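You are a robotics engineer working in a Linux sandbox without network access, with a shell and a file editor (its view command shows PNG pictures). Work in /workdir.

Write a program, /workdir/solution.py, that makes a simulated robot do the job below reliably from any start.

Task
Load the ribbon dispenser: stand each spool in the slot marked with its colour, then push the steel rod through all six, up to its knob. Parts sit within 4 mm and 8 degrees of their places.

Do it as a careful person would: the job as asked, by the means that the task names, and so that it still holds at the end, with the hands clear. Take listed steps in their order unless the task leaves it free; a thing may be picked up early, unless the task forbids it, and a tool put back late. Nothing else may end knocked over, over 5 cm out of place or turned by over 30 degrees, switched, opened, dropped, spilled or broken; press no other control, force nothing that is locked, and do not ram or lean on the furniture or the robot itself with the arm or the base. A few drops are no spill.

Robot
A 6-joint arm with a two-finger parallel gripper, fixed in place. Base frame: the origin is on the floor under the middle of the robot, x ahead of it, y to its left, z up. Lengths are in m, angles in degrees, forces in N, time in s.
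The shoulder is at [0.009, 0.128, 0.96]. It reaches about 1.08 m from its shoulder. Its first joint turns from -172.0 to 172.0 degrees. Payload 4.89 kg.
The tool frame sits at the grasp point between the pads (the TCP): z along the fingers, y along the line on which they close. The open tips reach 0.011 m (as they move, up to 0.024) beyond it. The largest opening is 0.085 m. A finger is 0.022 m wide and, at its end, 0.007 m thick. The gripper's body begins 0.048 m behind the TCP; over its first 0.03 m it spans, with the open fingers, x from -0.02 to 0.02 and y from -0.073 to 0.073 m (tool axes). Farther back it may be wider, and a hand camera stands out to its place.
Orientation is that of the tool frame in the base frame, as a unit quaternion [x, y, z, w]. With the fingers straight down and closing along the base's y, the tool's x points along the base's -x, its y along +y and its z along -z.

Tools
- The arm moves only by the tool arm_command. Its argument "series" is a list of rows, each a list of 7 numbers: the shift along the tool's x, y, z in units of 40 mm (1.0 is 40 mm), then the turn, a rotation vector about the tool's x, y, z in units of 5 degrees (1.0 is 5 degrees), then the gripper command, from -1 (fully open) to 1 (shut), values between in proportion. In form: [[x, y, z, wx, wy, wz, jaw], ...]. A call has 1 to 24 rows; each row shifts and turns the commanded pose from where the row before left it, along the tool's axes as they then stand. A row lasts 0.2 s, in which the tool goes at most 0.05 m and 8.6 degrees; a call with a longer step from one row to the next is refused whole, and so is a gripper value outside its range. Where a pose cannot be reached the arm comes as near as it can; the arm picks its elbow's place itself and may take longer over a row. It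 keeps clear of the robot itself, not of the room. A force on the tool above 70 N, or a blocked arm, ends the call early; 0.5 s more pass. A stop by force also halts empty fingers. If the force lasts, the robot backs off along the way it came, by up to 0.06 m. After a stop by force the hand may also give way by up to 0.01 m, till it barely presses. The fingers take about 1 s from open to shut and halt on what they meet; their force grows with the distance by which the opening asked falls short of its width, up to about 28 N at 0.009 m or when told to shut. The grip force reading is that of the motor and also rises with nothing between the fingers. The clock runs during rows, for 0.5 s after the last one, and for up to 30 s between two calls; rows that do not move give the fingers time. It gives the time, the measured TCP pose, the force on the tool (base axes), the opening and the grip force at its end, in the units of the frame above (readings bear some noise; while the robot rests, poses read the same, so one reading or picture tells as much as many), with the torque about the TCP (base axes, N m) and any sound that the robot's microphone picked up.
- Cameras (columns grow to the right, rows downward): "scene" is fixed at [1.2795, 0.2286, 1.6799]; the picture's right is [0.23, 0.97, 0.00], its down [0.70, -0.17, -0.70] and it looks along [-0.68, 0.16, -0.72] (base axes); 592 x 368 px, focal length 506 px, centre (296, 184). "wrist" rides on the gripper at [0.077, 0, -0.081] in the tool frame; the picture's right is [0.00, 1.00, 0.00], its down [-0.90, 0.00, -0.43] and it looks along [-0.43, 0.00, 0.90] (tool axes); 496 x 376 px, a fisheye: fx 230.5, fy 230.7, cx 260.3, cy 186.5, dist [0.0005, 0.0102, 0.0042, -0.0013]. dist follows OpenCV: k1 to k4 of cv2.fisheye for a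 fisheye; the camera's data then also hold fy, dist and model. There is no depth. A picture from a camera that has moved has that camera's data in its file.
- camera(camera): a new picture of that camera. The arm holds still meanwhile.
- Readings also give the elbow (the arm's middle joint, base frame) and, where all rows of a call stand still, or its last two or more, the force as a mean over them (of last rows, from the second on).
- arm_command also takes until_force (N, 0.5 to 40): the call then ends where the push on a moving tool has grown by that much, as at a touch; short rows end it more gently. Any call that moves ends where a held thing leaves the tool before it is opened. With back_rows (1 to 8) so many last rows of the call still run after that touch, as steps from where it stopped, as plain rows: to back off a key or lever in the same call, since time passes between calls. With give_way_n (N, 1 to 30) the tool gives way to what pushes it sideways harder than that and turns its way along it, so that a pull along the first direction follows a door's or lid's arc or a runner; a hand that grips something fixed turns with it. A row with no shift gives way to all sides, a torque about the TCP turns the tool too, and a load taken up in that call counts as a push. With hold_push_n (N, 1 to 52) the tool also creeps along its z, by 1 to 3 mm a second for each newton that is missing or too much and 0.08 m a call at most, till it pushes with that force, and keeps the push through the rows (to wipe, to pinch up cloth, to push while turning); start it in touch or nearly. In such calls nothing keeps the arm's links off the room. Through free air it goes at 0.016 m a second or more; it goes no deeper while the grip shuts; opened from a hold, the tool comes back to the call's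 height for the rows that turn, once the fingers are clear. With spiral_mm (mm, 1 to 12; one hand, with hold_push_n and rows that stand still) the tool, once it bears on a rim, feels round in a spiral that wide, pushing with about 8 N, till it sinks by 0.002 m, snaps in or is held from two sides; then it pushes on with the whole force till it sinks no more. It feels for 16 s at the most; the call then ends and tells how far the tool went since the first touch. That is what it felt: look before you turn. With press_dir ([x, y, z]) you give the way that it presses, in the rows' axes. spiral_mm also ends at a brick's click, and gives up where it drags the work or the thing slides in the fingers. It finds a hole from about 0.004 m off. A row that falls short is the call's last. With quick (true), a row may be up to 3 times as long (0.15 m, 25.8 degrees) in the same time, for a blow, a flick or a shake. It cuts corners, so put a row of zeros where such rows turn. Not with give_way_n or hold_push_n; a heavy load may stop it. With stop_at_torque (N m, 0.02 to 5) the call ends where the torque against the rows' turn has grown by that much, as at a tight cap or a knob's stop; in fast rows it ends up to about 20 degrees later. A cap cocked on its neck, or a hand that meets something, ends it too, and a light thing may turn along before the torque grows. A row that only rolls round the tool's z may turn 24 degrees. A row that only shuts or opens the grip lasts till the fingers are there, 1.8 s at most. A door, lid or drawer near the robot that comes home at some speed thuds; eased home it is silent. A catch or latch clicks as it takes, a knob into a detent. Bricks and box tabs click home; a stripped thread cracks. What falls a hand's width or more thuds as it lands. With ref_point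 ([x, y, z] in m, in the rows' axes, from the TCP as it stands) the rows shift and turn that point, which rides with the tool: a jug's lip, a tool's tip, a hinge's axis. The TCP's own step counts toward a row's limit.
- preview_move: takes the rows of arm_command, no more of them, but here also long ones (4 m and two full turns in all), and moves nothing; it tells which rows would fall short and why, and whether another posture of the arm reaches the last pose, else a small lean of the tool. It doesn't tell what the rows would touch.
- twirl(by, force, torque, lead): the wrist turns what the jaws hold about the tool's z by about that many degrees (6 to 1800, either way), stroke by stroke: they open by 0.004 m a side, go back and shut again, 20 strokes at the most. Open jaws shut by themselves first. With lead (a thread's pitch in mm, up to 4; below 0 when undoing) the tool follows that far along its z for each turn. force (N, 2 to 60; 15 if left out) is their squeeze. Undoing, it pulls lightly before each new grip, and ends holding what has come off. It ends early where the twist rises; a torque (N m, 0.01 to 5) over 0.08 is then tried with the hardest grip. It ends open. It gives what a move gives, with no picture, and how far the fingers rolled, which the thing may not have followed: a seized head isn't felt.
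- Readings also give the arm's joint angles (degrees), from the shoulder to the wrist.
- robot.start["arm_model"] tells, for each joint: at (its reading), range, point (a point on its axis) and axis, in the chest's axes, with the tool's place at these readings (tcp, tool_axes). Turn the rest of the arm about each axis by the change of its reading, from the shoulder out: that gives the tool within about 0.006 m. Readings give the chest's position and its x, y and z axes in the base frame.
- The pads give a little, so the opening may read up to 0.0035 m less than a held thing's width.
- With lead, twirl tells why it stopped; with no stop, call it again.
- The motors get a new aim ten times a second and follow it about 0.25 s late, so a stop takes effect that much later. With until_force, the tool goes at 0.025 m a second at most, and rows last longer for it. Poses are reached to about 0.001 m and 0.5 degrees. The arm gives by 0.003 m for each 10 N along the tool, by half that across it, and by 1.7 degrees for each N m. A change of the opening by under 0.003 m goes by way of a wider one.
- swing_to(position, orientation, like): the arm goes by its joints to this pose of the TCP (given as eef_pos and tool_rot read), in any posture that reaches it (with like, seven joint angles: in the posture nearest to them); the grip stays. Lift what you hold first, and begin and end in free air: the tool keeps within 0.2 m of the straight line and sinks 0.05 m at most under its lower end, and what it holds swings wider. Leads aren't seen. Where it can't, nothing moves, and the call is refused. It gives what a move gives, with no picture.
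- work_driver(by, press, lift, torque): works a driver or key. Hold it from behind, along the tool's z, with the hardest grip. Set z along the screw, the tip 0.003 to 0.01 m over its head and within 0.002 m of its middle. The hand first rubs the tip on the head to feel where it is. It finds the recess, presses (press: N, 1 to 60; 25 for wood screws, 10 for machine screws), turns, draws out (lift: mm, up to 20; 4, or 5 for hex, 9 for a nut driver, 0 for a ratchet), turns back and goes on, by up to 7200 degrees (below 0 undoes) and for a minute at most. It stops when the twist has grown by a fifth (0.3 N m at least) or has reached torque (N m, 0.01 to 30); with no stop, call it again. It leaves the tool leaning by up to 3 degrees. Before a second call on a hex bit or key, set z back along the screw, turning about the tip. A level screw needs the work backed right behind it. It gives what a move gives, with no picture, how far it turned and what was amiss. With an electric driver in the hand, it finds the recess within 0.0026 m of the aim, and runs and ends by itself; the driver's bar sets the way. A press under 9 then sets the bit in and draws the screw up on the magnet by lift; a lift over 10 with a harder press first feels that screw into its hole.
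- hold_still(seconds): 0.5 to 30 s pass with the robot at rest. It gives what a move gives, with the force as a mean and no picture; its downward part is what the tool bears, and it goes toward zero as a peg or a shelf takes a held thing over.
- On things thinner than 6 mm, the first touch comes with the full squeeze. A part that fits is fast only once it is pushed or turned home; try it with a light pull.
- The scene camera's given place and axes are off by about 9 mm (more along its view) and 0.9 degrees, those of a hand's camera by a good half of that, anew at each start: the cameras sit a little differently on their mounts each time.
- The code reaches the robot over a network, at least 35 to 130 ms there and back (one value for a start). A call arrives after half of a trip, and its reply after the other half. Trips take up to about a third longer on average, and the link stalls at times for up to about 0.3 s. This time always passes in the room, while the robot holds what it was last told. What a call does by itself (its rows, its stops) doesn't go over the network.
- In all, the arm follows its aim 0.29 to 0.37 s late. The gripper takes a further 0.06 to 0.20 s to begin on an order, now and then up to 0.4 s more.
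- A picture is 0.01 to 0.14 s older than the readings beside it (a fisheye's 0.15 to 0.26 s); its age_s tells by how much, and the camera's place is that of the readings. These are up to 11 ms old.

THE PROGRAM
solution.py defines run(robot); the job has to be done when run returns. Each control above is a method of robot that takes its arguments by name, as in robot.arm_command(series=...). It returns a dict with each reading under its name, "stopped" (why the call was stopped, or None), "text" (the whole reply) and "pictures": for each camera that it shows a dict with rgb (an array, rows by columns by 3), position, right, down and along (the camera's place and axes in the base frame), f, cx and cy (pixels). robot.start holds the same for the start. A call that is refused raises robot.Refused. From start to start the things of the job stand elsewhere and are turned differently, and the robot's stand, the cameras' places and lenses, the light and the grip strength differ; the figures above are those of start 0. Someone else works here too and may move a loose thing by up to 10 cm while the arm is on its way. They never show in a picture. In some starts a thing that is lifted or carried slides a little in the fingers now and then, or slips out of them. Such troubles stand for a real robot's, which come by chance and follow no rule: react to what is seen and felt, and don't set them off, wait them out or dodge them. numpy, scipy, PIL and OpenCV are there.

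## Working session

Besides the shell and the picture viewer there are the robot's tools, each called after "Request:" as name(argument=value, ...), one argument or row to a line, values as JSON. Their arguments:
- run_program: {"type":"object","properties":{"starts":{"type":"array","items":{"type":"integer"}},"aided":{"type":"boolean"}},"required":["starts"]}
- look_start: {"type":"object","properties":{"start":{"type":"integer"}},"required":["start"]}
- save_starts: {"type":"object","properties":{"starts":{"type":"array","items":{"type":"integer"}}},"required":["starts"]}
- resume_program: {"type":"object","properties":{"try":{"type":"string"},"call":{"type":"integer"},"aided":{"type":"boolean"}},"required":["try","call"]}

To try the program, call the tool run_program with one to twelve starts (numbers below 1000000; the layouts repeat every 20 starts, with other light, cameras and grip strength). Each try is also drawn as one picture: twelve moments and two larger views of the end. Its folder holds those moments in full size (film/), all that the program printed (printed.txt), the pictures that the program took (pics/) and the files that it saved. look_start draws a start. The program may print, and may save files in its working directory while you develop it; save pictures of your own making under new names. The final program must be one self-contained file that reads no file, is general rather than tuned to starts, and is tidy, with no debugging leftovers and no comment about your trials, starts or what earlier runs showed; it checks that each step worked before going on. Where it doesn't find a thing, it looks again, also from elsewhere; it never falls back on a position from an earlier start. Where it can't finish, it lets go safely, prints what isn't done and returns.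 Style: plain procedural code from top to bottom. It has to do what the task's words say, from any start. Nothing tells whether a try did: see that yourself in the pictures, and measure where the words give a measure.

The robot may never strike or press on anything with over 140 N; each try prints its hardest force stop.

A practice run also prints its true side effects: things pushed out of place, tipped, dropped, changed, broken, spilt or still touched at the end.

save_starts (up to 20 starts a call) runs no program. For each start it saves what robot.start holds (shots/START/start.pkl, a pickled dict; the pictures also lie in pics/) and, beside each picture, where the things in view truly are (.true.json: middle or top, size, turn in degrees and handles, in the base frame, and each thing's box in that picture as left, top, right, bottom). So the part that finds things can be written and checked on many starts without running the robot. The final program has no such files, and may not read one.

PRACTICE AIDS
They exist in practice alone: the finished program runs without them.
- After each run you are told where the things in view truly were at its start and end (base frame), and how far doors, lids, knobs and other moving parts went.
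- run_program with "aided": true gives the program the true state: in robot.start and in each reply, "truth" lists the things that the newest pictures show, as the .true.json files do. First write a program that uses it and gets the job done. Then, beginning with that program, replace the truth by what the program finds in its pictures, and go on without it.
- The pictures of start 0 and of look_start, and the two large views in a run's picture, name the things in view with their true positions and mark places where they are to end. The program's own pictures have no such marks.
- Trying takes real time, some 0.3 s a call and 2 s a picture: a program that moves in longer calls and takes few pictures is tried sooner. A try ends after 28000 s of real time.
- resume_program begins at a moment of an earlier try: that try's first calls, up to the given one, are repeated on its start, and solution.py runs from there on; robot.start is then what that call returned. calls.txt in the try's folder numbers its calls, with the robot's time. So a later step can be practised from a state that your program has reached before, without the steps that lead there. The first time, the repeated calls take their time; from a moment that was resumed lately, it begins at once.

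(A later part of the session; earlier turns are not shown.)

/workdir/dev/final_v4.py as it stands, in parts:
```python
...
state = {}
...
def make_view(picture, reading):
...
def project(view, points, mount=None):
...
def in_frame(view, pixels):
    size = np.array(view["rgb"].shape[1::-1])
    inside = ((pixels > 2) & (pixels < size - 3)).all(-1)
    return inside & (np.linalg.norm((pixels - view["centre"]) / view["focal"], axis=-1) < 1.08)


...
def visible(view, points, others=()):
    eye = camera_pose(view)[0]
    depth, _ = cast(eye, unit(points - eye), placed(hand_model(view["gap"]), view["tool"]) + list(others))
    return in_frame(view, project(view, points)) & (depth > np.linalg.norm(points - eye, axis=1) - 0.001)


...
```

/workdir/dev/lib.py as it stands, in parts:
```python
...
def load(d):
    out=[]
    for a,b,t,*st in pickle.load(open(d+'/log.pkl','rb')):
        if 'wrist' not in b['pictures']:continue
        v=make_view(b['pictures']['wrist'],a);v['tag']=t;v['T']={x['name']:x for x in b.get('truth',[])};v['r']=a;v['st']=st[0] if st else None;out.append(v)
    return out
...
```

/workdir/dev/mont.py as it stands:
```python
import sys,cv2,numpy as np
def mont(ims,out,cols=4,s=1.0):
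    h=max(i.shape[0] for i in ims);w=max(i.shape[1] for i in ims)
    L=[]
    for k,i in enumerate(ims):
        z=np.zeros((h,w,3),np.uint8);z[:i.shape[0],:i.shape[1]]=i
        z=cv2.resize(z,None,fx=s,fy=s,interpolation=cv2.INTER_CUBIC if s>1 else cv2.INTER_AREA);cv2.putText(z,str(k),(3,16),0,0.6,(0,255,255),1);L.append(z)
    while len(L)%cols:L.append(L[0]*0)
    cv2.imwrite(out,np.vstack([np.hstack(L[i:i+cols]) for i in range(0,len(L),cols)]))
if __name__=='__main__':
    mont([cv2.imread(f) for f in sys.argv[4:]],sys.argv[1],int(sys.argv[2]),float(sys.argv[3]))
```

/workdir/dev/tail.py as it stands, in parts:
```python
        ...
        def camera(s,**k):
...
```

```bash
cd /workdir && wc -l runs/055_start613/out.txt; cat dev/events.sh; grep -n "load_spool(\|find_in_rest(\|enter_rod(\|find_loose(\|put_rod_back(\|grasp_rod(" runs/055_start613/out.txt | cut -c1-200
```

```text
857 runs/055_start613/out.txt
#!/bin/bash
# events.sh run_prefix : unusual events only
cd /workdir
for d in runs/$1*; do echo "== $d"; grep -n 'STOP\|-> False\|spool_in_slot.*-> None\|find_loose(\|stand_on_table(\|put_rod_back(\|rake_rod(\|Traceback\|Error\|sound:\|heard\|thud\|knob_gap() \[thread_rod.*-> [-0-9]' $d/out.txt | grep -v 'soundness' | sed 's/STOP stopped in/STOP/; s/: the force on the tool changed.*//; s/  */ /g; s/move<//' | cut -c1-150 | head -${2:-14}; done
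85:  load_spool(white) [do_job] -> None 2.7s 
114:  load_spool(red) [do_job] -> None 2.5s 
143:  load_spool(gold) [do_job] -> None 2.2s 
173:  load_spool(green) [do_job] -> None 2.3s 
202:  load_spool(pink) [do_job] -> None 2.7s 
231:  load_spool(blue) [do_job] -> None 2.6s 
249:  find_in_rest() [thread_rod<do_job] -> (<[472.6 345.5 725.1] -8.2 0.0>, ({}, {})) 0.7s 
257:  grasp_rod() [thread_rod<do_job] -> True 0.1s 
354:  enter_rod() [thread_rod<do_job] -> False 4.6s 
368:  put_rod_back() [thread_rod<do_job] -> None 0.3s 
389:  find_loose(rod) [thread_rod<do_job] -> (<[472.  343.  724.9] -8.2 0.3>, ({}, {}, {})) 11.9s 
397:  grasp_rod() [thread_rod<do_job] -> True 0.1s 
490:  enter_rod() [thread_rod<do_job] -> False 4.5s 
502:  put_rod_back() [thread_rod<do_job] -> None 0.3s 
523:  find_loose(rod) [thread_rod<do_job] -> (<[470.7 343.  725.2] -7.8 -0.1>, ({}, {}, {})) 15.2s 
531:  grasp_rod() [thread_rod<do_job] -> True 0.1s 
534:  enter_rod() [thread_rod<do_job] -> False 0.0s 
555:  find_loose(rod) [thread_rod<do_job] -> (<[471.6 341.3 725.3] -8.1 0.6>, ({}, {}, {})) 13.2s 
563:  grasp_rod() [thread_rod<do_job] -> True 0.1s 
653:  enter_rod() [thread_rod<do_job] -> False 4.6s 
665:  put_rod_back() [thread_rod<do_job] -> None 0.3s 
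686:  find_loose(rod) [thread_rod<do_job] -> (<[468.7 342.1 725.2] -7.5 -0.3>, ({}, {}, {})) 14.8s 
694:  grasp_rod() [thread_rod<do_job] -> True 0.1s 
697:  enter_rod() [thread_rod<do_job] -> False 0.0s 
716:  find_loose(rod) [thread_rod<do_job] -> (<[469.2 344.7 725.5] -6.3 0.4>, ({}, {}, {})) 15.6s 
724:  grasp_rod() [thread_rod<do_job] -> True 0.1s 
727:  enter_rod() [thread_rod<do_job] -> False 0.0s 
746:  find_loose(rod) [thread_rod<do_job] -> (<[469.5 342.7 725.5] -6.4 0.3>, ({}, {}, {})) 14.7s 
754:  grasp_rod() [thread_rod<do_job] -> True 0.1s 
843:  enter_rod() [thread_rod<do_job] -> False 4.8s 
855:  put_rod_back() [thread_rod<do_job] -> None 0.3s 
```

View /workdir/runs/055_start613/film.png

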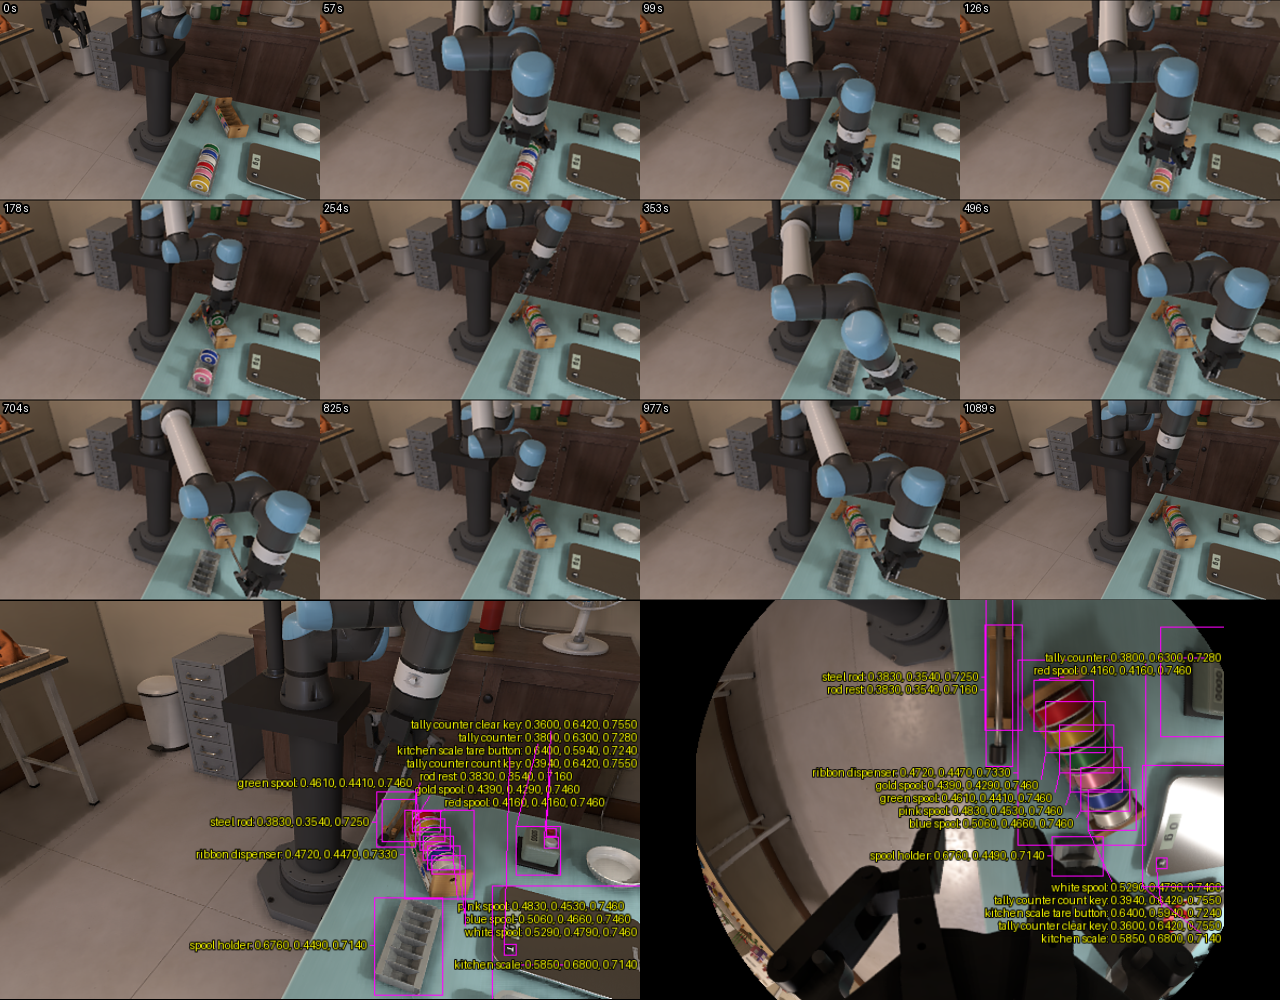

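```bash
cd /workdir && sed -n 245,370p runs/055_start613/out.txt | sed 's/  */ /g; s/: the force on the tool//' | cut -c1-200
```

```text
 follow_stand(rest) [inspect_stand<find_in_rest<thread_rod] -> True 0.2s <[383.8 358.1 705.1] -8.2 0.0>
t258.6 move<travel<look_at n17 [429. 351.2 823.9] err[-1.1 -0.3 0.8] F[-0.01, -0.17, 0.23] gap85.4 
PIC 31 look<look_at<find_in_rest
 soundness() [find_in_rest<thread_rod<do_job] -> 0.743 0.0s 
 find_in_rest() [thread_rod<do_job] -> (<[472.6 345.5 725.1] -8.2 0.0>, ({}, {})) 0.7s 
 knob_gap() [thread_rod<do_job] -> None 0.0s 
 knob_gap() [grasp_rod<thread_rod<do_job] -> None 0.0s 
 choose_hand() [rolled_clear<grasp_rod<thread_rod] -> (<[472.9 347.9 738.9] 171.8 0.0>, <[472.6 345.5 725.1] -8.2 0.0>) 0.0s 
t261.5 move<travel<lower n8 [474.2 362.3 820.7] err[-0.8 0.2 0.6] F[0.08, -0.31, -0.03] gap29.2 
t266.4 move<lower<grip n21 [472.9 347.3 739.6] err[-0. -0.6 0.7] F[0.1, 0.39, -0.54] gap29.2 
t267.7 set_opening<grip<grasp_rod n1 [472.9 347.4 739.7] err F[-0.23, 0.09, -0.07] gap19.5 
 grip() [grasp_rod<thread_rod<do_job] -> True 0.0s <[ 0. 0. 14.7] -179.9 -0.1>
 grasp_rod() [thread_rod<do_job] -> True 0.1s 
t270.8 move<rise<enter_rod n12 [472.9 347.3 820. ] err[-0. -0.5 -0.1] F[-0.02, -0.17, -0.95] gap19.5 
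t273.9 move<travel<look_at n12 [613.1 523.8 819.4] err[ 0.1 -0.8 -0.7] F[-0.01, 0.63, -0.69] gap19.5 
PIC 32 look<look_at<check_dispenser
 TRUE steel rod [0.534, 0.48, 0.828] -133.0 105 tool [89.5 -0. 15.2]
 soundness() [follow_stand<check_dispenser<enter_rod] -> 0.643 0.1s 
 follow_stand(dispenser) [check_dispenser<enter_rod<thread_rod] -> True 0.7s <[472.5 447.1 705.1] 29.0 0.0>
 choose_hand() [rolled_clear<feel_tip<enter_rod] -> (<[693.8 569.8 791.8] -150.9 0.1>, <[693.8 569.7 777.1] 29.0 0.0>) 0.0s 
t277.5 move<feel_tip<enter_rod n10 [693.7 569.3 841.9] err[-0.1 -0.5 0.1] F[0.0, 0.11, -0.91] gap19.5 
t281.9 move<feel_tip<enter_rod n24 [693. 569.4 792.3] err[-0.8 -0.4 15.5] F[-0.2, -0.1, -0.8] gap19.5 STOP stopped in row 19 changed by as much as was ask
t284.0 move<feel_tip<enter_rod n7 [693.1 569.5 801.9] err[ 0.1 0.1 -0.4] F[-0.17, 0.01, -0.67] gap19.5 
 feel_tip() [enter_rod<thread_rod<do_job] -> True 0.0s <[ 0. 0. 14.7] -179.9 -0.2>
 choose_hand() [rolled_clear<enter_rod<thread_rod] -> (<[722.3 585.5 760.8] -150.9 0.2>, <[722.2 585.5 746.1] 29.0 0.0>) 0.0s 
t286.3 move<try_hole<enter_rod n8 [722.2 585.2 800.8] err[-0.1 -0.3 -0. ] F[0.12, -0.06, -0.65] gap19.5 
t289.1 move<try_hole<enter_rod n12 [722.9 587. 765.1] err[0.6 1.5 4.3] F[0.3, 0.8, 0.5] gap19.5 STOP stopped in row 11 changed by as much as was ask
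 try_hole() [enter_rod<thread_rod<do_job] -> False 0.0s 
t291.9 move<rise<enter_rod n10 [723.1 587.3 819.8] err[ 0.2 0.3 -0.3] F[-0.02, -0.02, -0.71] gap19.5 
t294.4 move<travel<look_at n9 [613.5 524.3 820.2] err[ 0.6 -0.6 0.1] F[-0.15, -0.21, -0.7] gap19.5 
PIC 33 look<look_at<check_dispenser
 soundness() [follow_stand<check_dispenser<enter_rod] -> 0.633 0.1s 
 follow_stand(dispenser) [check_dispenser<enter_rod<thread_rod] -> True 1.0s <[472.6 447. 705.1] 29.1 0.0>
 choose_hand() [rolled_clear<feel_tip<enter_rod] -> (<[693.8 570. 791.8] -150.9 0.2>, <[693.7 569.9 777.1] 29.1 0.0>) 0.0s 
t298.3 move<feel_tip<enter_rod n10 [693.8 570. 842.5] err[-0. 0. 0.7] F[0.2, 0.01, -0.3] gap19.5 
t302.7 move<feel_tip<enter_rod n24 [693.3 569.7 790.4] err[-0.5 -0.3 13.6] F[0.3, -0.7, -0.8] gap19.5 STOP stopped in row 19 changed by as much as was ask
t304.8 move<feel_tip<enter_rod n7 [693.6 569.8 800.1] err[ 0.3 0.1 -0.3] F[-0.03, -0.19, -0.93] gap19.5 
 feel_tip() [enter_rod<thread_rod<do_job] -> True 0.0s <[ 0. 0. 14.7] -179.9 0.2>
 choose_hand() [rolled_clear<enter_rod<thread_rod] -> (<[722.1 585.7 760.8] -150.9 -0.2>, <[722.1 585.7 746.1] 29.1 0.0>) 0.0s 
t307.2 move<try_hole<enter_rod n8 [722. 585.2 801.1] err[-0.1 -0.5 0.3] F[-0.4, 0.15, -0.82] gap19.5 
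t310.0 move<try_hole<enter_rod n12 [722.3 586.3 765.1] err[0.2 0.6 4.3] F[-0.2, 0.5, 0.3] gap19.5 STOP stopped in row 11 changed by as much as was ask
 try_hole() [enter_rod<thread_rod<do_job] -> False 0.0s 
t312.7 move<rise<enter_rod n10 [720.9 586.1 819.5] err[-1.4 -0.2 -0.6] F[-0.16, 0.13, -0.86] gap19.5 
t315.2 move<travel<look_at n9 [613.1 524.9 819.5] err[ 0.2 -0.1 -0.6] F[-0.32, 0.16, -1.0] gap19.5 
PIC 34 look<look_at<check_dispenser
 soundness() [follow_stand<check_dispenser<enter_rod] -> 0.624 0.0s 
 follow_stand(dispenser) [check_dispenser<enter_rod<thread_rod] -> True 0.5s <[472.6 447.1 705.1] 29.1 0.0>
 choose_hand() [rolled_clear<feel_tip<enter_rod] -> (<[693.7 570.1 791.8] -150.9 -0.2>, <[693.7 570.1 777.1] 29.1 0.0>) 0.0s 
t318.6 move<feel_tip<enter_rod n10 [694.2 570.4 842.6] err[0.5 0.3 0.8] F[-0.1, 0.11, -0.68] gap19.5 
t322.7 move<feel_tip<enter_rod n24 [694.2 570.6 796.4] err[ 0.5 0.5 19.6] F[-0.1, 0.3, -1.0] gap19.5 STOP stopped in row 17 changed by as much as was ask
t324.8 move<feel_tip<enter_rod n7 [694.5 569.9 806.4] err[ 0.3 -0.7 0. ] F[0.06, 0.04, -0.62] gap19.5 
 feel_tip() [enter_rod<thread_rod<do_job] -> True 0.0s <[ 0. 0. 14.7] -179.9 -1.3>
 choose_hand() [rolled_clear<enter_rod<thread_rod] -> (<[722.2 585.9 760.8] -150.9 0.3>, <[722.1 585.9 746.1] 29.1 0.0>) 0.0s 
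t327.1 move<try_hole<enter_rod n8 [722.5 586.4 800.8] err[ 0.3 0.5 -0. ] F[0.02, 0.25, -0.57] gap19.5 
t330.0 move<try_hole<enter_rod n12 [723.4 585.9 764.9] err[ 1.2 -0. 4.1] F[-0.3, -0.2, 0.8] gap19.5 STOP stopped in row 11 changed by as much as was ask
 try_hole() [enter_rod<thread_rod<do_job] -> False 0.0s 
t332.7 move<rise<enter_rod n10 [723.2 585.9 819.1] err[-0.2 0. -1. ] F[-0.11, 0.16, -0.76] gap19.5 
t335.2 move<travel<look_at n9 [612.4 524.6 821. ] err[-0.5 -0.5 0.9] F[-0.43, -0.1, -0.75] gap19.5 
PIC 35 look<look_at<check_dispenser
 TRUE steel rod [0.533, 0.48, 0.828] -118.0 104 tool [89.8 -0.5 16.8]
 soundness() [follow_stand<check_dispenser<enter_rod] -> 0.631 0.0s 
 follow_stand(dispenser) [check_dispenser<enter_rod<thread_rod] -> True 0.5s <[472.6 447.1 705.1] 29.1 0.0>
 choose_hand() [rolled_clear<feel_tip<enter_rod] -> (<[694. 570.2 791.8] -150.9 1.3>, <[693.7 570. 777.1] 29.1 0.0>) 0.0s 
t338.6 move<feel_tip<enter_rod n10 [694. 570.2 842.1] err[-0. -0. 0.3] F[-0.11, -0.15, -0.76] gap19.5 
t342.1 move<feel_tip<enter_rod n24 [694.2 570.7 804.5] err[ 0.2 0.5 27.7] F[0.2, -0.3, -0.6] gap19.5 STOP stopped in row 15 changed by as much as was ask
t344.3 move<feel_tip<enter_rod n7 [694.3 570.4 814.4] err[ 0.1 -0.3 -0.1] F[-0.27, -0.08, -0.94] gap19.5 
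 choose_hand() [rolled_clear<feel_tip<enter_rod] -> (<[694.9 570.7 791.7] -150.9 5.3>, <[693.7 570. 777.1] 29.1 0.0>) 0.0s 
t346.4 move<feel_tip<enter_rod n7 [694.9 571.4 806.7] err[-0. 0.7 -0. ] F[0.31, 0.01, -0.82] gap19.5 
t347.9 move<feel_tip<enter_rod n12 [695.4 570.1 799.1] err[ 0.5 -0.6 22.4] F[-0.4, 0.9, -1.0] gap19.5 STOP stopped in row 5 changed by as much as was aske
t350.0 move<feel_tip<enter_rod n7 [694.8 570.5 808.8] err[-0.6 0.4 -0.3] F[-0.12, 0.0, -0.84] gap19.5 
 feel_tip() [enter_rod<thread_rod<do_job] -> True 0.1s <[ 0. 0. 14.7] -179.9 -7.7>
 choose_hand() [rolled_clear<enter_rod<thread_rod] -> (<[727.6 580.6 758.7] -146.5 7.5>, <[722.1 585.8 746.1] 29.1 0.0>) 0.0s 
t352.6 move<try_hole<enter_rod n9 [728.3 581.4 798.7] err[0.7 0.8 0. ] F[-0.19, 0.01, -0.6] gap19.5 
t355.2 move<try_hole<enter_rod n12 [728.5 581.5 768.6] err[0.9 0.9 9.9] F[0.4, -0.7, 0.4] gap19.5 STOP stopped in row 10 changed by as much as was ask
 try_hole() [enter_rod<thread_rod<do_job] -> False 0.0s 
t357.9 move<rise<enter_rod n10 [727.7 580.5 819.4] err[-0.8 -1. -0.7] F[-0.09, -0.1, -0.95] gap19.5 
t360.6 move<travel<look_at n10 [612.3 524. 820.3] err[-0.6 -1.1 0.2] F[0.04, -0.32, -0.67] gap19.5 
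PIC 36 look<look_at<check_dispenser
 TRUE steel rod [0.531, 0.479, 0.817] -97.0 98 tool [89. 0.3 27.1]
 soundness() [follow_stand<check_dispenser<enter_rod] -> 0.638 0.0s 
 follow_stand(dispenser) [check_dispenser<enter_rod<thread_rod] -> True 0.5s <[472.6 447.1 705.1] 29.1 0.0>
 choose_hand() [rolled_clear<feel_tip<enter_rod] -> (<[695.4 571.1 791.7] -150.9 7.7>, <[693.7 570.1 777.1] 29.1 0.0>) 0.0s 
t364.0 move<feel_tip<enter_rod n10 [694.5 571.8 842.3] err[-0.9 0.7 0.6] F[0.07, 0.06, -0.79] gap19.5 
t368.5 move<feel_tip<enter_rod n24 [695.6 571.4 790.6] err[ 0.2 0.3 13.9] F[-0.3, -0.1, -0.9] gap19.5 STOP stopped in row 20 changed by as much as was ask
t370.6 move<feel_tip<enter_rod n7 [695.1 571.4 800.8] err[-0.5 0. 0.2] F[-0.02, -0.13, -0.76] gap19.5 
 feel_tip() [enter_rod<thread_rod<do_job] -> True 0.0s <[ 0. 0. 14.7] -179.9 -7.4>
 choose_hand() [rolled_clear<enter_rod<thread_rod] -> (<[726.2 582.4 759.8] -149.3 7.2>, <[722.1 585.9 746.1] 29.1 0.0>) 0.0s 
t373.0 move<try_hole<enter_rod n8 [726.3 581.9 799.9] err[ 0.1 -0.5 0.1] F[-0.49, 0.06, -0.55] gap19.5 
t375.6 move<try_hole<enter_rod n12 [726.7 581.7 768.4] err[ 0.5 -0.7 8.6] F[0.0, 0.3, 0.9] gap19.5 STOP stopped in row 10 changed by as much as was ask
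 try_hole() [enter_rod<thread_rod<do_job] -> False 0.0s 
t378.3 move<rise<enter_rod n10 [726.3 581.5 819.4] err[-0.4 -0.2 -0.7] F[0.17, 0.18, -0.56] gap19.5 
t380.9 move<travel<look_at n9 [611.7 525.7 820.3] err[-1.1 0.6 0.2] F[0.14, -0.06, -0.71] gap19.5 
PIC 37 look<look_at<check_dispenser
 TRUE steel rod [0.53, 0.48, 0.811] -80.0 94 tool [88. -0.7 33.2]
 soundness() [follow_stand<check_dispenser<enter_rod] -> 0.633 0.0s 
 follow_stand(dispenser) [check_dispenser<enter_rod<thread_rod] -> True 0.5s <[472.6 447.1 705.1] 29.1 0.0>
 choose_hand() [rolled_clear<feel_tip<enter_rod] -> (<[695.3 571.2 791.7] -150.8 7.4>, <[693.6 570.2 777.1] 29.1 0.0>) 0.0s 
t384.2 move<feel_tip<enter_rod n10 [694.9 572. 841.3] err[-0.4 0.8 -0.4] F[0.34, 0.11, -0.92] gap19.5 
t387.9 move<feel_tip<enter_rod n24 [694.9 572.1 804.5] err[-0.4 0.9 27.8] F[0.6, 0.3, -1.0] gap19.5 STOP stopped in row 15 changed by as much as was ask
t390.0 move<feel_tip<enter_rod n7 [695.8 572.3 814.6] err[0.9 0.2 0.1] F[-0.1, -0.05, -0.67] gap19.5 
 choose_hand() [rolled_clear<feel_tip<enter_rod] -> (<[697.4 569.5 791.3] -148.8 11.3>, <[693.6 570.2 777.1] 29.1 0.0>) 0.0s 
t392.1 move<feel_tip<enter_rod n7 [697.7 569.5 805.6] err[ 0.3 0. -0.7] F[0.04, -0.23, -0.67] gap19.5 
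t394.1 move<feel_tip<enter_rod n12 [697.9 569.7 791.1] err[ 0.5 0.2 14.8] F[0.2, -0.3, -1.2] gap19.5 STOP stopped in row 7 changed by as much as was aske
t396.3 move<feel_tip<enter_rod n7 [698. 569.8 800.7] err[ 0.1 0.1 -0.4] F[0.1, -0.08, -0.4] gap19.5 
 feel_tip() [enter_rod<thread_rod<do_job] -> True 0.1s <[ 0. 0. 14.7] -179.9 -11.4>
 choose_hand() [rolled_clear<enter_rod<thread_rod] -> (<[729.1 579.4 757.2] -142.7 8.0>, <[722. 586.1 746.1] 29.1 0.0>) 0.1s 
t399.1 move<try_hole<enter_rod n10 [728.7 579.4 797.8] err[-0.4 -0. 0.6] F[-0.14, -0.11, -0.81] gap19.5 
t401.5 move<try_hole<enter_rod n12 [729.2 579.5 768.3] err[ 0.1 0.1 11.1] F[0.0, 0.5, 0.7] gap19.5 STOP stopped in row 9 changed by as much as was aske
 try_hole() [enter_rod<thread_rod<do_job] -> False 0.0s 
 enter_rod() [thread_rod<do_job] -> False 4.6s 
t403.9 move<rise<travel n8 [730.1 578.9 819.6] err[ 0.9 -0.6 -0.5] F[-0.19, 0.12, -0.5] gap19.5 
t408.6 move<travel<put_rod_back n20 [476.2 343.7 820.1] err[ 0.4 -1.2 0. ] F[0.43, -0.21, -0.46] gap19.5 
t411.5 move<travel<put_rod_back n11 [476.1 344.2 821.6] err[ 0.3 -0.7 1.5] F[0.16, 0.02, -0.84] gap19.5 
t413.6 move<travel<put_rod_back n7 [476.1 345.1 820. ] err[ 0.3 0.2 -0.1] F[0.18, -0.24, -0.85] gap19.5 
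PIC 38 look<put_rod_back<thread_rod
 TRUE steel rod [0.384, 0.358, 0.805] -98.0 90 tool [88.3 -0.1 32.9]
 soundness() [follow_stand<put_rod_back<thread_rod] -> 0.684 0.0s 
 follow_stand(rest) [put_rod_back<thread_rod<do_job] -> True 0.1s <[383.5 358. 705.1] -8.2 0.0>
 choose_hand() [rolled_clear<put_rod_back<thread_rod] -> (<[475.9 347.1 739.3] 169.8 11.3>, <[472.6 345.1 725.1] -8.2 0.0>) 0.1s 
t416.1 move<travel<lower n7 [475.9 346.7 820.1] err[ 0. -0.4 0. ] F[-0.12, -0.14, -0.36] gap19.5 
t421.0 move<lower<put_rod_back n21 [475.6 345.7 740.4] err[-0.3 -1.4 1.1] F[0.1, 0.33, -1.04] gap19.5 
t422.1 set_opening<release<put_rod_back n1 [475.6 345.7 740.4] err F[0.0, -0.08, -0.23] gap29.0 
t424.4 move<release<put_rod_back n8 [479.9 348.7 760.9] err[-0.3 -1.3 0.6] F[-0.16, -0.21, -0.04] gap29.0 
 put_rod_back() [thread_rod<do_job] -> None 0.3s 
t426.8 move<rise<thread_rod n8 [480. 349.1 821. ] err[-0.2 -0.8 0.9] F[-0.06, -0.02, 0.07] gap29.0 
t431.3 move<travel<look_at n19 [479.6 332.3 980.6] err[-0.4 -0.8 0.5] F[-0.05, -0.39, -0.18] gap85.4 
```

```bash
cd /workdir && cat dev/lib.py | head -60; cat > /tmp/a.py <<'E'
import pickle,sys,cv2,numpy as np
sys.path.insert(0,'/workdir')
import importlib.util
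sp=importlib.util.spec_from_file_location('S','/workdir/dev/final_v4.py');S=importlib.util.module_from_spec(sp);sp.loader.exec_module(S)
L=pickle.load(open('/workdir/runs/055_start613/log.pkl','rb'))
ims=[]
for i,(rd,r,c,st) in enumerate(L[:42]):
    S.state.clear();S.state.update(st);S.state['reading']=rd;S.state['mount']=L[35][3]['mount']
    v=S.make_view(r['pictures']['wrist'],rd)
    p=np.array([[.722,.586,.741],[.722,.586,.705]])
    px=S.project(v,p)
    if S.in_frame(v,px)[0] and S.visible(v,p)[0]:
        im=cv2.cvtColor(np.ascontiguousarray(r['pictures']['wrist']['rgb']),cv2.COLOR_RGB2BGR)
        cv2.circle(im,tuple(int(x) for x in px[0]),4,(0,255,0),1);cv2.circle(im,tuple(int(x) for x in px[1]),2,(255,0,255),1)
        cv2.putText(im,f'{i} {c[5:40]}',(2,14),0,.5,(0,255,255),1);ims.append(im)
print(len(ims))
ims=ims[:9]
while len(ims)%3: ims.append(0*ims[0])
cv2.imwrite('/tmp/a.png',np.vstack([np.hstack(ims[i:i+3]) for i in range(0,len(ims),3)]))
E
python /tmp/a.py
```

```text
import sys,pickle,glob,time; sys.path.insert(0,'/workdir/dev')
from mont import mont
for _f in sorted(glob.glob('/workdir/src/*.py')): exec(compile(open(_f).read(),_f,'exec'))
np.set_printoptions(precision=2,suppress=True,linewidth=220)
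state['mount']=np.zeros(6);state['table']=.705
def load(d):
    out=[]
    for a,b,t,*st in pickle.load(open(d+'/log.pkl','rb')):
        if 'wrist' not in b['pictures']:continue
        v=make_view(b['pictures']['wrist'],a);v['tag']=t;v['T']={x['name']:x for x in b.get('truth',[])};v['r']=a;v['st']=st[0] if st else None;out.append(v)
    return out
def draw(v,solids,others=(),s=2,crop=None):
    im=cv2.resize((255*np.clip(v['rgb']/255,0,1)**.75).astype(np.uint8)[...,::-1],None,fx=s,fy=s,interpolation=cv2.INTER_CUBIC)
    if solids:
        P=borders(v,solids,others,(.4,),3)[0]
        for q in project(v,P): cv2.circle(im,tuple(np.round((q+.5)*s-.5).astype(int)),0 if s<2 else 1,(255,0,255),-1)
    if crop: im=im[int(crop[1]*s):int(crop[3]*s),int(crop[0]*s):int(crop[2]*s)]
    return im
def true_disp(v):
    d=v['T']['ribbon dispenser'];return np.array(d['centre'])-UP*.028,turn('z',d['yaw'])
def mk(e):
    a,b,t,st=e;v=make_view(b['pictures']['wrist'],a);v['tag']=t;v['T']={x['name']:x for x in b.get('truth',[])};v['r']=a;v['st']=st;return v
def raw(r): return pickle.load(open(f'/workdir/runs/{r}/log.pkl','rb'))
def truth_at(L,i):
    T={}
    for e in L[:i+1]:T.update({x['name']:x for x in e[1].get('truth',[])})
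    return T
10
```

View /tmp/a.png

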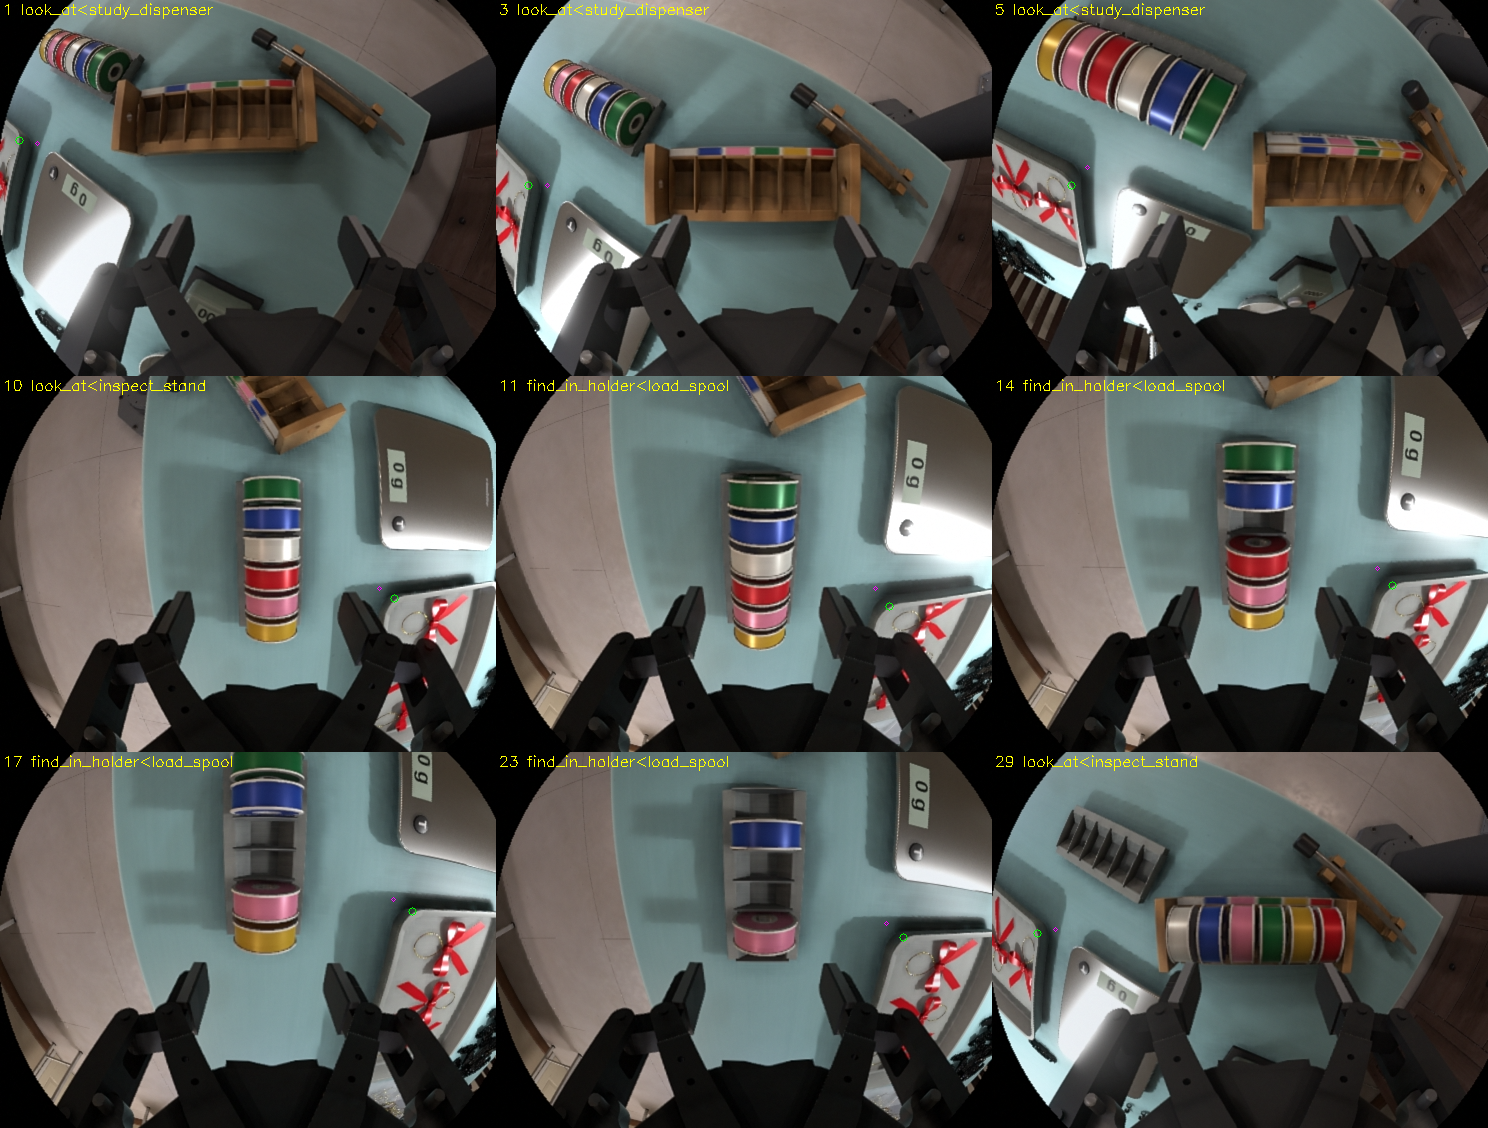

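```bash
cd /workdir && sed -n '528,536p;692,698p' runs/055_start613/out.txt | sed 's/  */ /g' | cut -c1-220; cat > solution.py <<'E'
def run(robot):
    r=robot.start
    print(r['t'],r['eef_pos'],r['finger_gap'],r.get('stopped'),r['ft_force'])
    print([l for l in r.get('text','').split('\n') if 'sound' in l or 'heard' in l])
    for t in robot.camera(camera='scene').get('truth',[]):
        if t['name'] in('red spool','spool holder'): print(t['name'],t['centre'],t['yaw'],t['tilt'])
E
```

```text
t643.1 move<lower<grip n21 [471.3 346.7 739.8] err[0.3 1.3 0.8] F[0.15, 0.01, -0.06] gap28.9 
t644.6 set_opening<grip<grasp_rod n1 [471.3 346.7 739.9] err F[-0.13, 0.05, -0.1] gap19.8 
 grip() [grasp_rod<thread_rod<do_job] -> True 0.0s <[ 0.1 -0. 15.1] -179.9 0.1>
 grasp_rod() [thread_rod<do_job] -> True 0.1s 
t646.8 move<rise<enter_rod n12 [470.5 345.1 805.7] err[ -0.6 -0.5 -14.4] F[0.4, -0.6, -0.6] gap0.0 STOP stopped in row 9: the held thing left the tool; the commanded pose is 
t649.0 move<rise<enter_rod n7 [470.2 345.2 819.9] err[-0.3 0.1 -0.2] F[0.12, -0.25, -0.14] gap0.0 
 enter_rod() [thread_rod<do_job] -> False 0.0s 
t653.5 move<travel<look_at n19 [470.5 329.2 979.7] err[ 0.3 -0. -0.4] F[0.11, 0.15, 0.4] gap85.4 
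PIC 52 look<look_at<overviews
t862.8 set_opening<grip<grasp_rod n1 [468.1 344.1 739.7] err F[-0.09, -0.05, -0.06] gap19.6 
 grip() [grasp_rod<thread_rod<do_job] -> True 0.0s <[-0.9 0. 14.6] 179.9 -0.0>
 grasp_rod() [thread_rod<do_job] -> True 0.1s 
t864.9 move<rise<enter_rod n12 [468. 343.7 803.6] err[ -1. -0.7 -16.5] F[0.3, 0.0, -0.1] gap0.0 STOP stopped in row 8: the held thing left the tool; the commanded pose is 
t867.1 move<rise<enter_rod n7 [467.8 343.7 819.5] err[-0.2 0. -0.6] F[0.01, 0.3, 0.1] gap0.0 
 enter_rod() [thread_rod<do_job] -> False 0.0s 
t871.6 move<travel<look_at n19 [467.5 327.5 979.7] err[-0.3 -0.2 -0.4] F[-0.25, -0.04, -0.04] gap85.2 
```

Request:
resume_program(
  try="054_start613",
  call=38,
  aided=true,
)

```text
start 613: the program ran to its end; ended at 105 s after 1 calls; force stops 0; side effects: none; picture: runs/056_start613/film.png
truly, at the start (base frame, m): ribbon dispenser middle [0.402, 0.482, 0.733], turned 28.0 degrees; red spool middle [0.689, 0.449, 0.736], turned -91.0 degrees; gold spool middle [0.741, 0.448, 0.736], turned -91.0 degrees; green spool middle [0.611, 0.45, 0.736], turned -91.0 degrees; pink spool middle [0.715, 0.449, 0.736], turned -91.0 degrees; blue spool middle [0.637, 0.449, 0.736], turned -91.0 degrees; white spool middle [0.663, 0.449, 0.736], turned -91.0 degrees; steel rod middle [0.384, 0.359, 0.725], turned -98.0 degrees
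truly, at the end (base frame, m): ribbon dispenser middle [0.402, 0.482, 0.733], turned 28.0 degrees; red spool middle [0.596, 0.363, 0.715], turned -18.0 degrees; gold spool middle [0.736, 0.454, 0.736], turned -93.0 degrees; green spool middle [0.607, 0.46, 0.736], turned -93.0 degrees; pink spool middle [0.71, 0.455, 0.736], turned -93.0 degrees; blue spool middle [0.631, 0.458, 0.736], turned 87.0 degrees; white spool middle [0.46, 0.514, 0.746], turned -62.0 degrees; steel rod middle [0.384, 0.359, 0.725], turned -98.0 degrees; spool holder middle [0.671, 0.457, 0.714], turned -3.0 degrees; kitchen scale tare button middle [0.64, 0.594, 0.724], slid to -0.0 (shut 0.0, open 0.002); rod rest middle [0.383, 0.358, 0.716], turned -8.0 degrees; kitchen scale middle [0.585, 0.68, 0.714], turned 0.0 degrees; tally counter count key middle [0.394, 0.642, 0.755], slid to -0.0 (shut 0.0, open 0.005); tally counter middle [0.38, 0.63, 0.728], turned 180.0 degrees; tally counter clear key middle [0.36, 0.642, 0.755], slid to -0.0 (shut 0.0, open 0.005); small dish middle [0.38, 0.76, 0.718], turned 180.0 degrees
truly, parts that move: kitchen scale tare button slides from 0 (shut) to 2 (open) mm: -0 at the start, -0 to -0 on the way, -0 at the end; tally counter count key slides from 0 (shut) to 5 (open) mm: -0 at the start, -0 to -0 on the way, -0 at the end; tally counter clear key slides from 0 (shut) to 5 (open) mm: -0 at the start, -0 to -0 on the way, -0 at the end
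105.1 [0.5558, 0.4507, 0.819] 0.0 stopped in row 9: the held thing left the tool; the commanded pose is now the measured one [-0.2, 0.2, 0.7]
[]
red spool [0.596, 0.363, 0.715] -18.0 180
spool holder [0.671, 0.457, 0.714] -3.0 0
```

Request:
resume_program(
  try="054_start613",
  call=48,
  aided=true,
)

```text
start 613: the program ran to its end; ended at 147 s after 1 calls; force stops 0; side effects: none; picture: runs/057_start613/film.png
truly, at the start (base frame, m): ribbon dispenser middle [0.402, 0.482, 0.733], turned 28.0 degrees; red spool middle [0.689, 0.449, 0.736], turned -91.0 degrees; gold spool middle [0.741, 0.448, 0.736], turned -91.0 degrees; green spool middle [0.611, 0.45, 0.736], turned -91.0 degrees; pink spool middle [0.715, 0.449, 0.736], turned -91.0 degrees; blue spool middle [0.637, 0.449, 0.736], turned -91.0 degrees; white spool middle [0.663, 0.449, 0.736], turned -91.0 degrees; steel rod middle [0.384, 0.359, 0.725], turned -98.0 degrees
truly, at the end (base frame, m): ribbon dispenser middle [0.402, 0.482, 0.733], turned 28.0 degrees; red spool middle [0.345, 0.452, 0.746], turned -61.0 degrees; gold spool middle [0.742, 0.45, 0.736], turned -90.0 degrees; green spool middle [0.611, 0.451, 0.736], turned -90.0 degrees; pink spool middle [0.716, 0.45, 0.736], turned -90.0 degrees; blue spool middle [0.638, 0.451, 0.736], turned -90.0 degrees; white spool middle [0.46, 0.514, 0.746], turned -62.0 degrees; steel rod middle [0.386, 0.357, 0.725], turned -98.0 degrees; rod rest middle [0.385, 0.356, 0.716], turned -8.0 degrees; tally counter middle [0.38, 0.63, 0.728], turned 180.0 degrees; tally counter count key middle [0.394, 0.642, 0.755], slid to -0.0 (shut 0.0, open 0.005); tally counter clear key middle [0.36, 0.642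, 0.755], slid to -0.0 (shut 0.0, open 0.005); spool holder middle [0.677, 0.45, 0.714], turned 0.0 degrees; kitchen scale tare button middle [0.64, 0.594, 0.724], slid to -0.0 (shut 0.0, open 0.002); kitchen scale middle [0.585, 0.68, 0.714], turned 0.0 degrees; small dish middle [0.38, 0.76, 0.718], turned 180.0 degrees
truly, parts that move: tally counter clear key slides from 0 (shut) to 5 (open) mm: -0 at the start, -0 to -0 on the way, -0 at the end; tally counter count key slides from 0 (shut) to 5 (open) mm: -0 at the start, -0 to -0 on the way, -0 at the end; kitchen scale tare button slides from 0 (shut) to 2 (open) mm: -0 at the start, -0 to -0 on the way, -0 at the end
146.5 [0.4063, 0.384, 0.8358] 0.0002 None [0.4, -0.2, -0.2]
[]
red spool [0.345, 0.452, 0.746] -61.0 90
spool holder [0.677, 0.45, 0.714] 0.0 0
```

Request:
resume_program(
  try="054_start613",
  call=60,
  aided=true,
)

```text
start 613: the program ran to its end; ended at 194 s after 1 calls; force stops 0; side effects: none; picture: runs/058_start613/film.png
truly, at the start (base frame, m): ribbon dispenser middle [0.402, 0.482, 0.733], turned 28.0 degrees; red spool middle [0.689, 0.449, 0.736], turned -91.0 degrees; gold spool middle [0.741, 0.448, 0.736], turned -91.0 degrees; green spool middle [0.611, 0.45, 0.736], turned -91.0 degrees; pink spool middle [0.715, 0.449, 0.736], turned -91.0 degrees; blue spool middle [0.637, 0.449, 0.736], turned -91.0 degrees; white spool middle [0.663, 0.449, 0.736], turned -91.0 degrees; steel rod middle [0.384, 0.359, 0.725], turned -98.0 degrees
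truly, at the end (base frame, m): ribbon dispenser middle [0.402, 0.482, 0.733], turned 28.0 degrees; red spool middle [0.345, 0.452, 0.746], turned -61.0 degrees; gold spool middle [0.742, 0.45, 0.736], turned -90.0 degrees; green spool middle [0.611, 0.451, 0.736], turned -90.0 degrees; pink spool middle [0.716, 0.45, 0.736], turned -90.0 degrees; blue spool middle [0.638, 0.451, 0.736], turned -90.0 degrees; white spool middle [0.46, 0.514, 0.746], turned -62.0 degrees; steel rod middle [0.388, 0.356, 0.725], turned -98.0 degrees; rod rest middle [0.387, 0.355, 0.716], turned -8.0 degrees; tally counter middle [0.38, 0.63, 0.728], turned 180.0 degrees; tally counter count key middle [0.394, 0.642, 0.755], slid to -0.0 (shut 0.0, open 0.005); tally counter clear key middle [0.36, 0.642, 0.755], slid to -0.0 (shut 0.0, open 0.005); spool holder middle [0.677, 0.45, 0.714], turned 0.0 degrees; kitchen scale tare button middle [0.64, 0.594, 0.724], slid to -0.0 (shut 0.0, open 0.002); kitchen scale middle [0.585, 0.68, 0.714], turned 0.0 degrees; small dish middle [0.38, 0.76, 0.718], turned 180.0 degrees
truly, parts that move: tally counter count key slides from 0 (shut) to 5 (open) mm: -0 at the start, -0 to -0 on the way, -0 at the end; tally counter clear key slides from 0 (shut) to 5 (open) mm: -0 at the start, -0 to -0 on the way, -0 at the end; kitchen scale tare button slides from 0 (shut) to 2 (open) mm: -0 at the start, -0 to -0 on the way, -0 at the end
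193.8 [0.4044, 0.3877, 0.8352] 0.0002 None [0.4, -0.2, -0.2]
[]
red spool [0.345, 0.452, 0.746] -61.0 90
spool holder [0.677, 0.45, 0.714] 0.0 0
```

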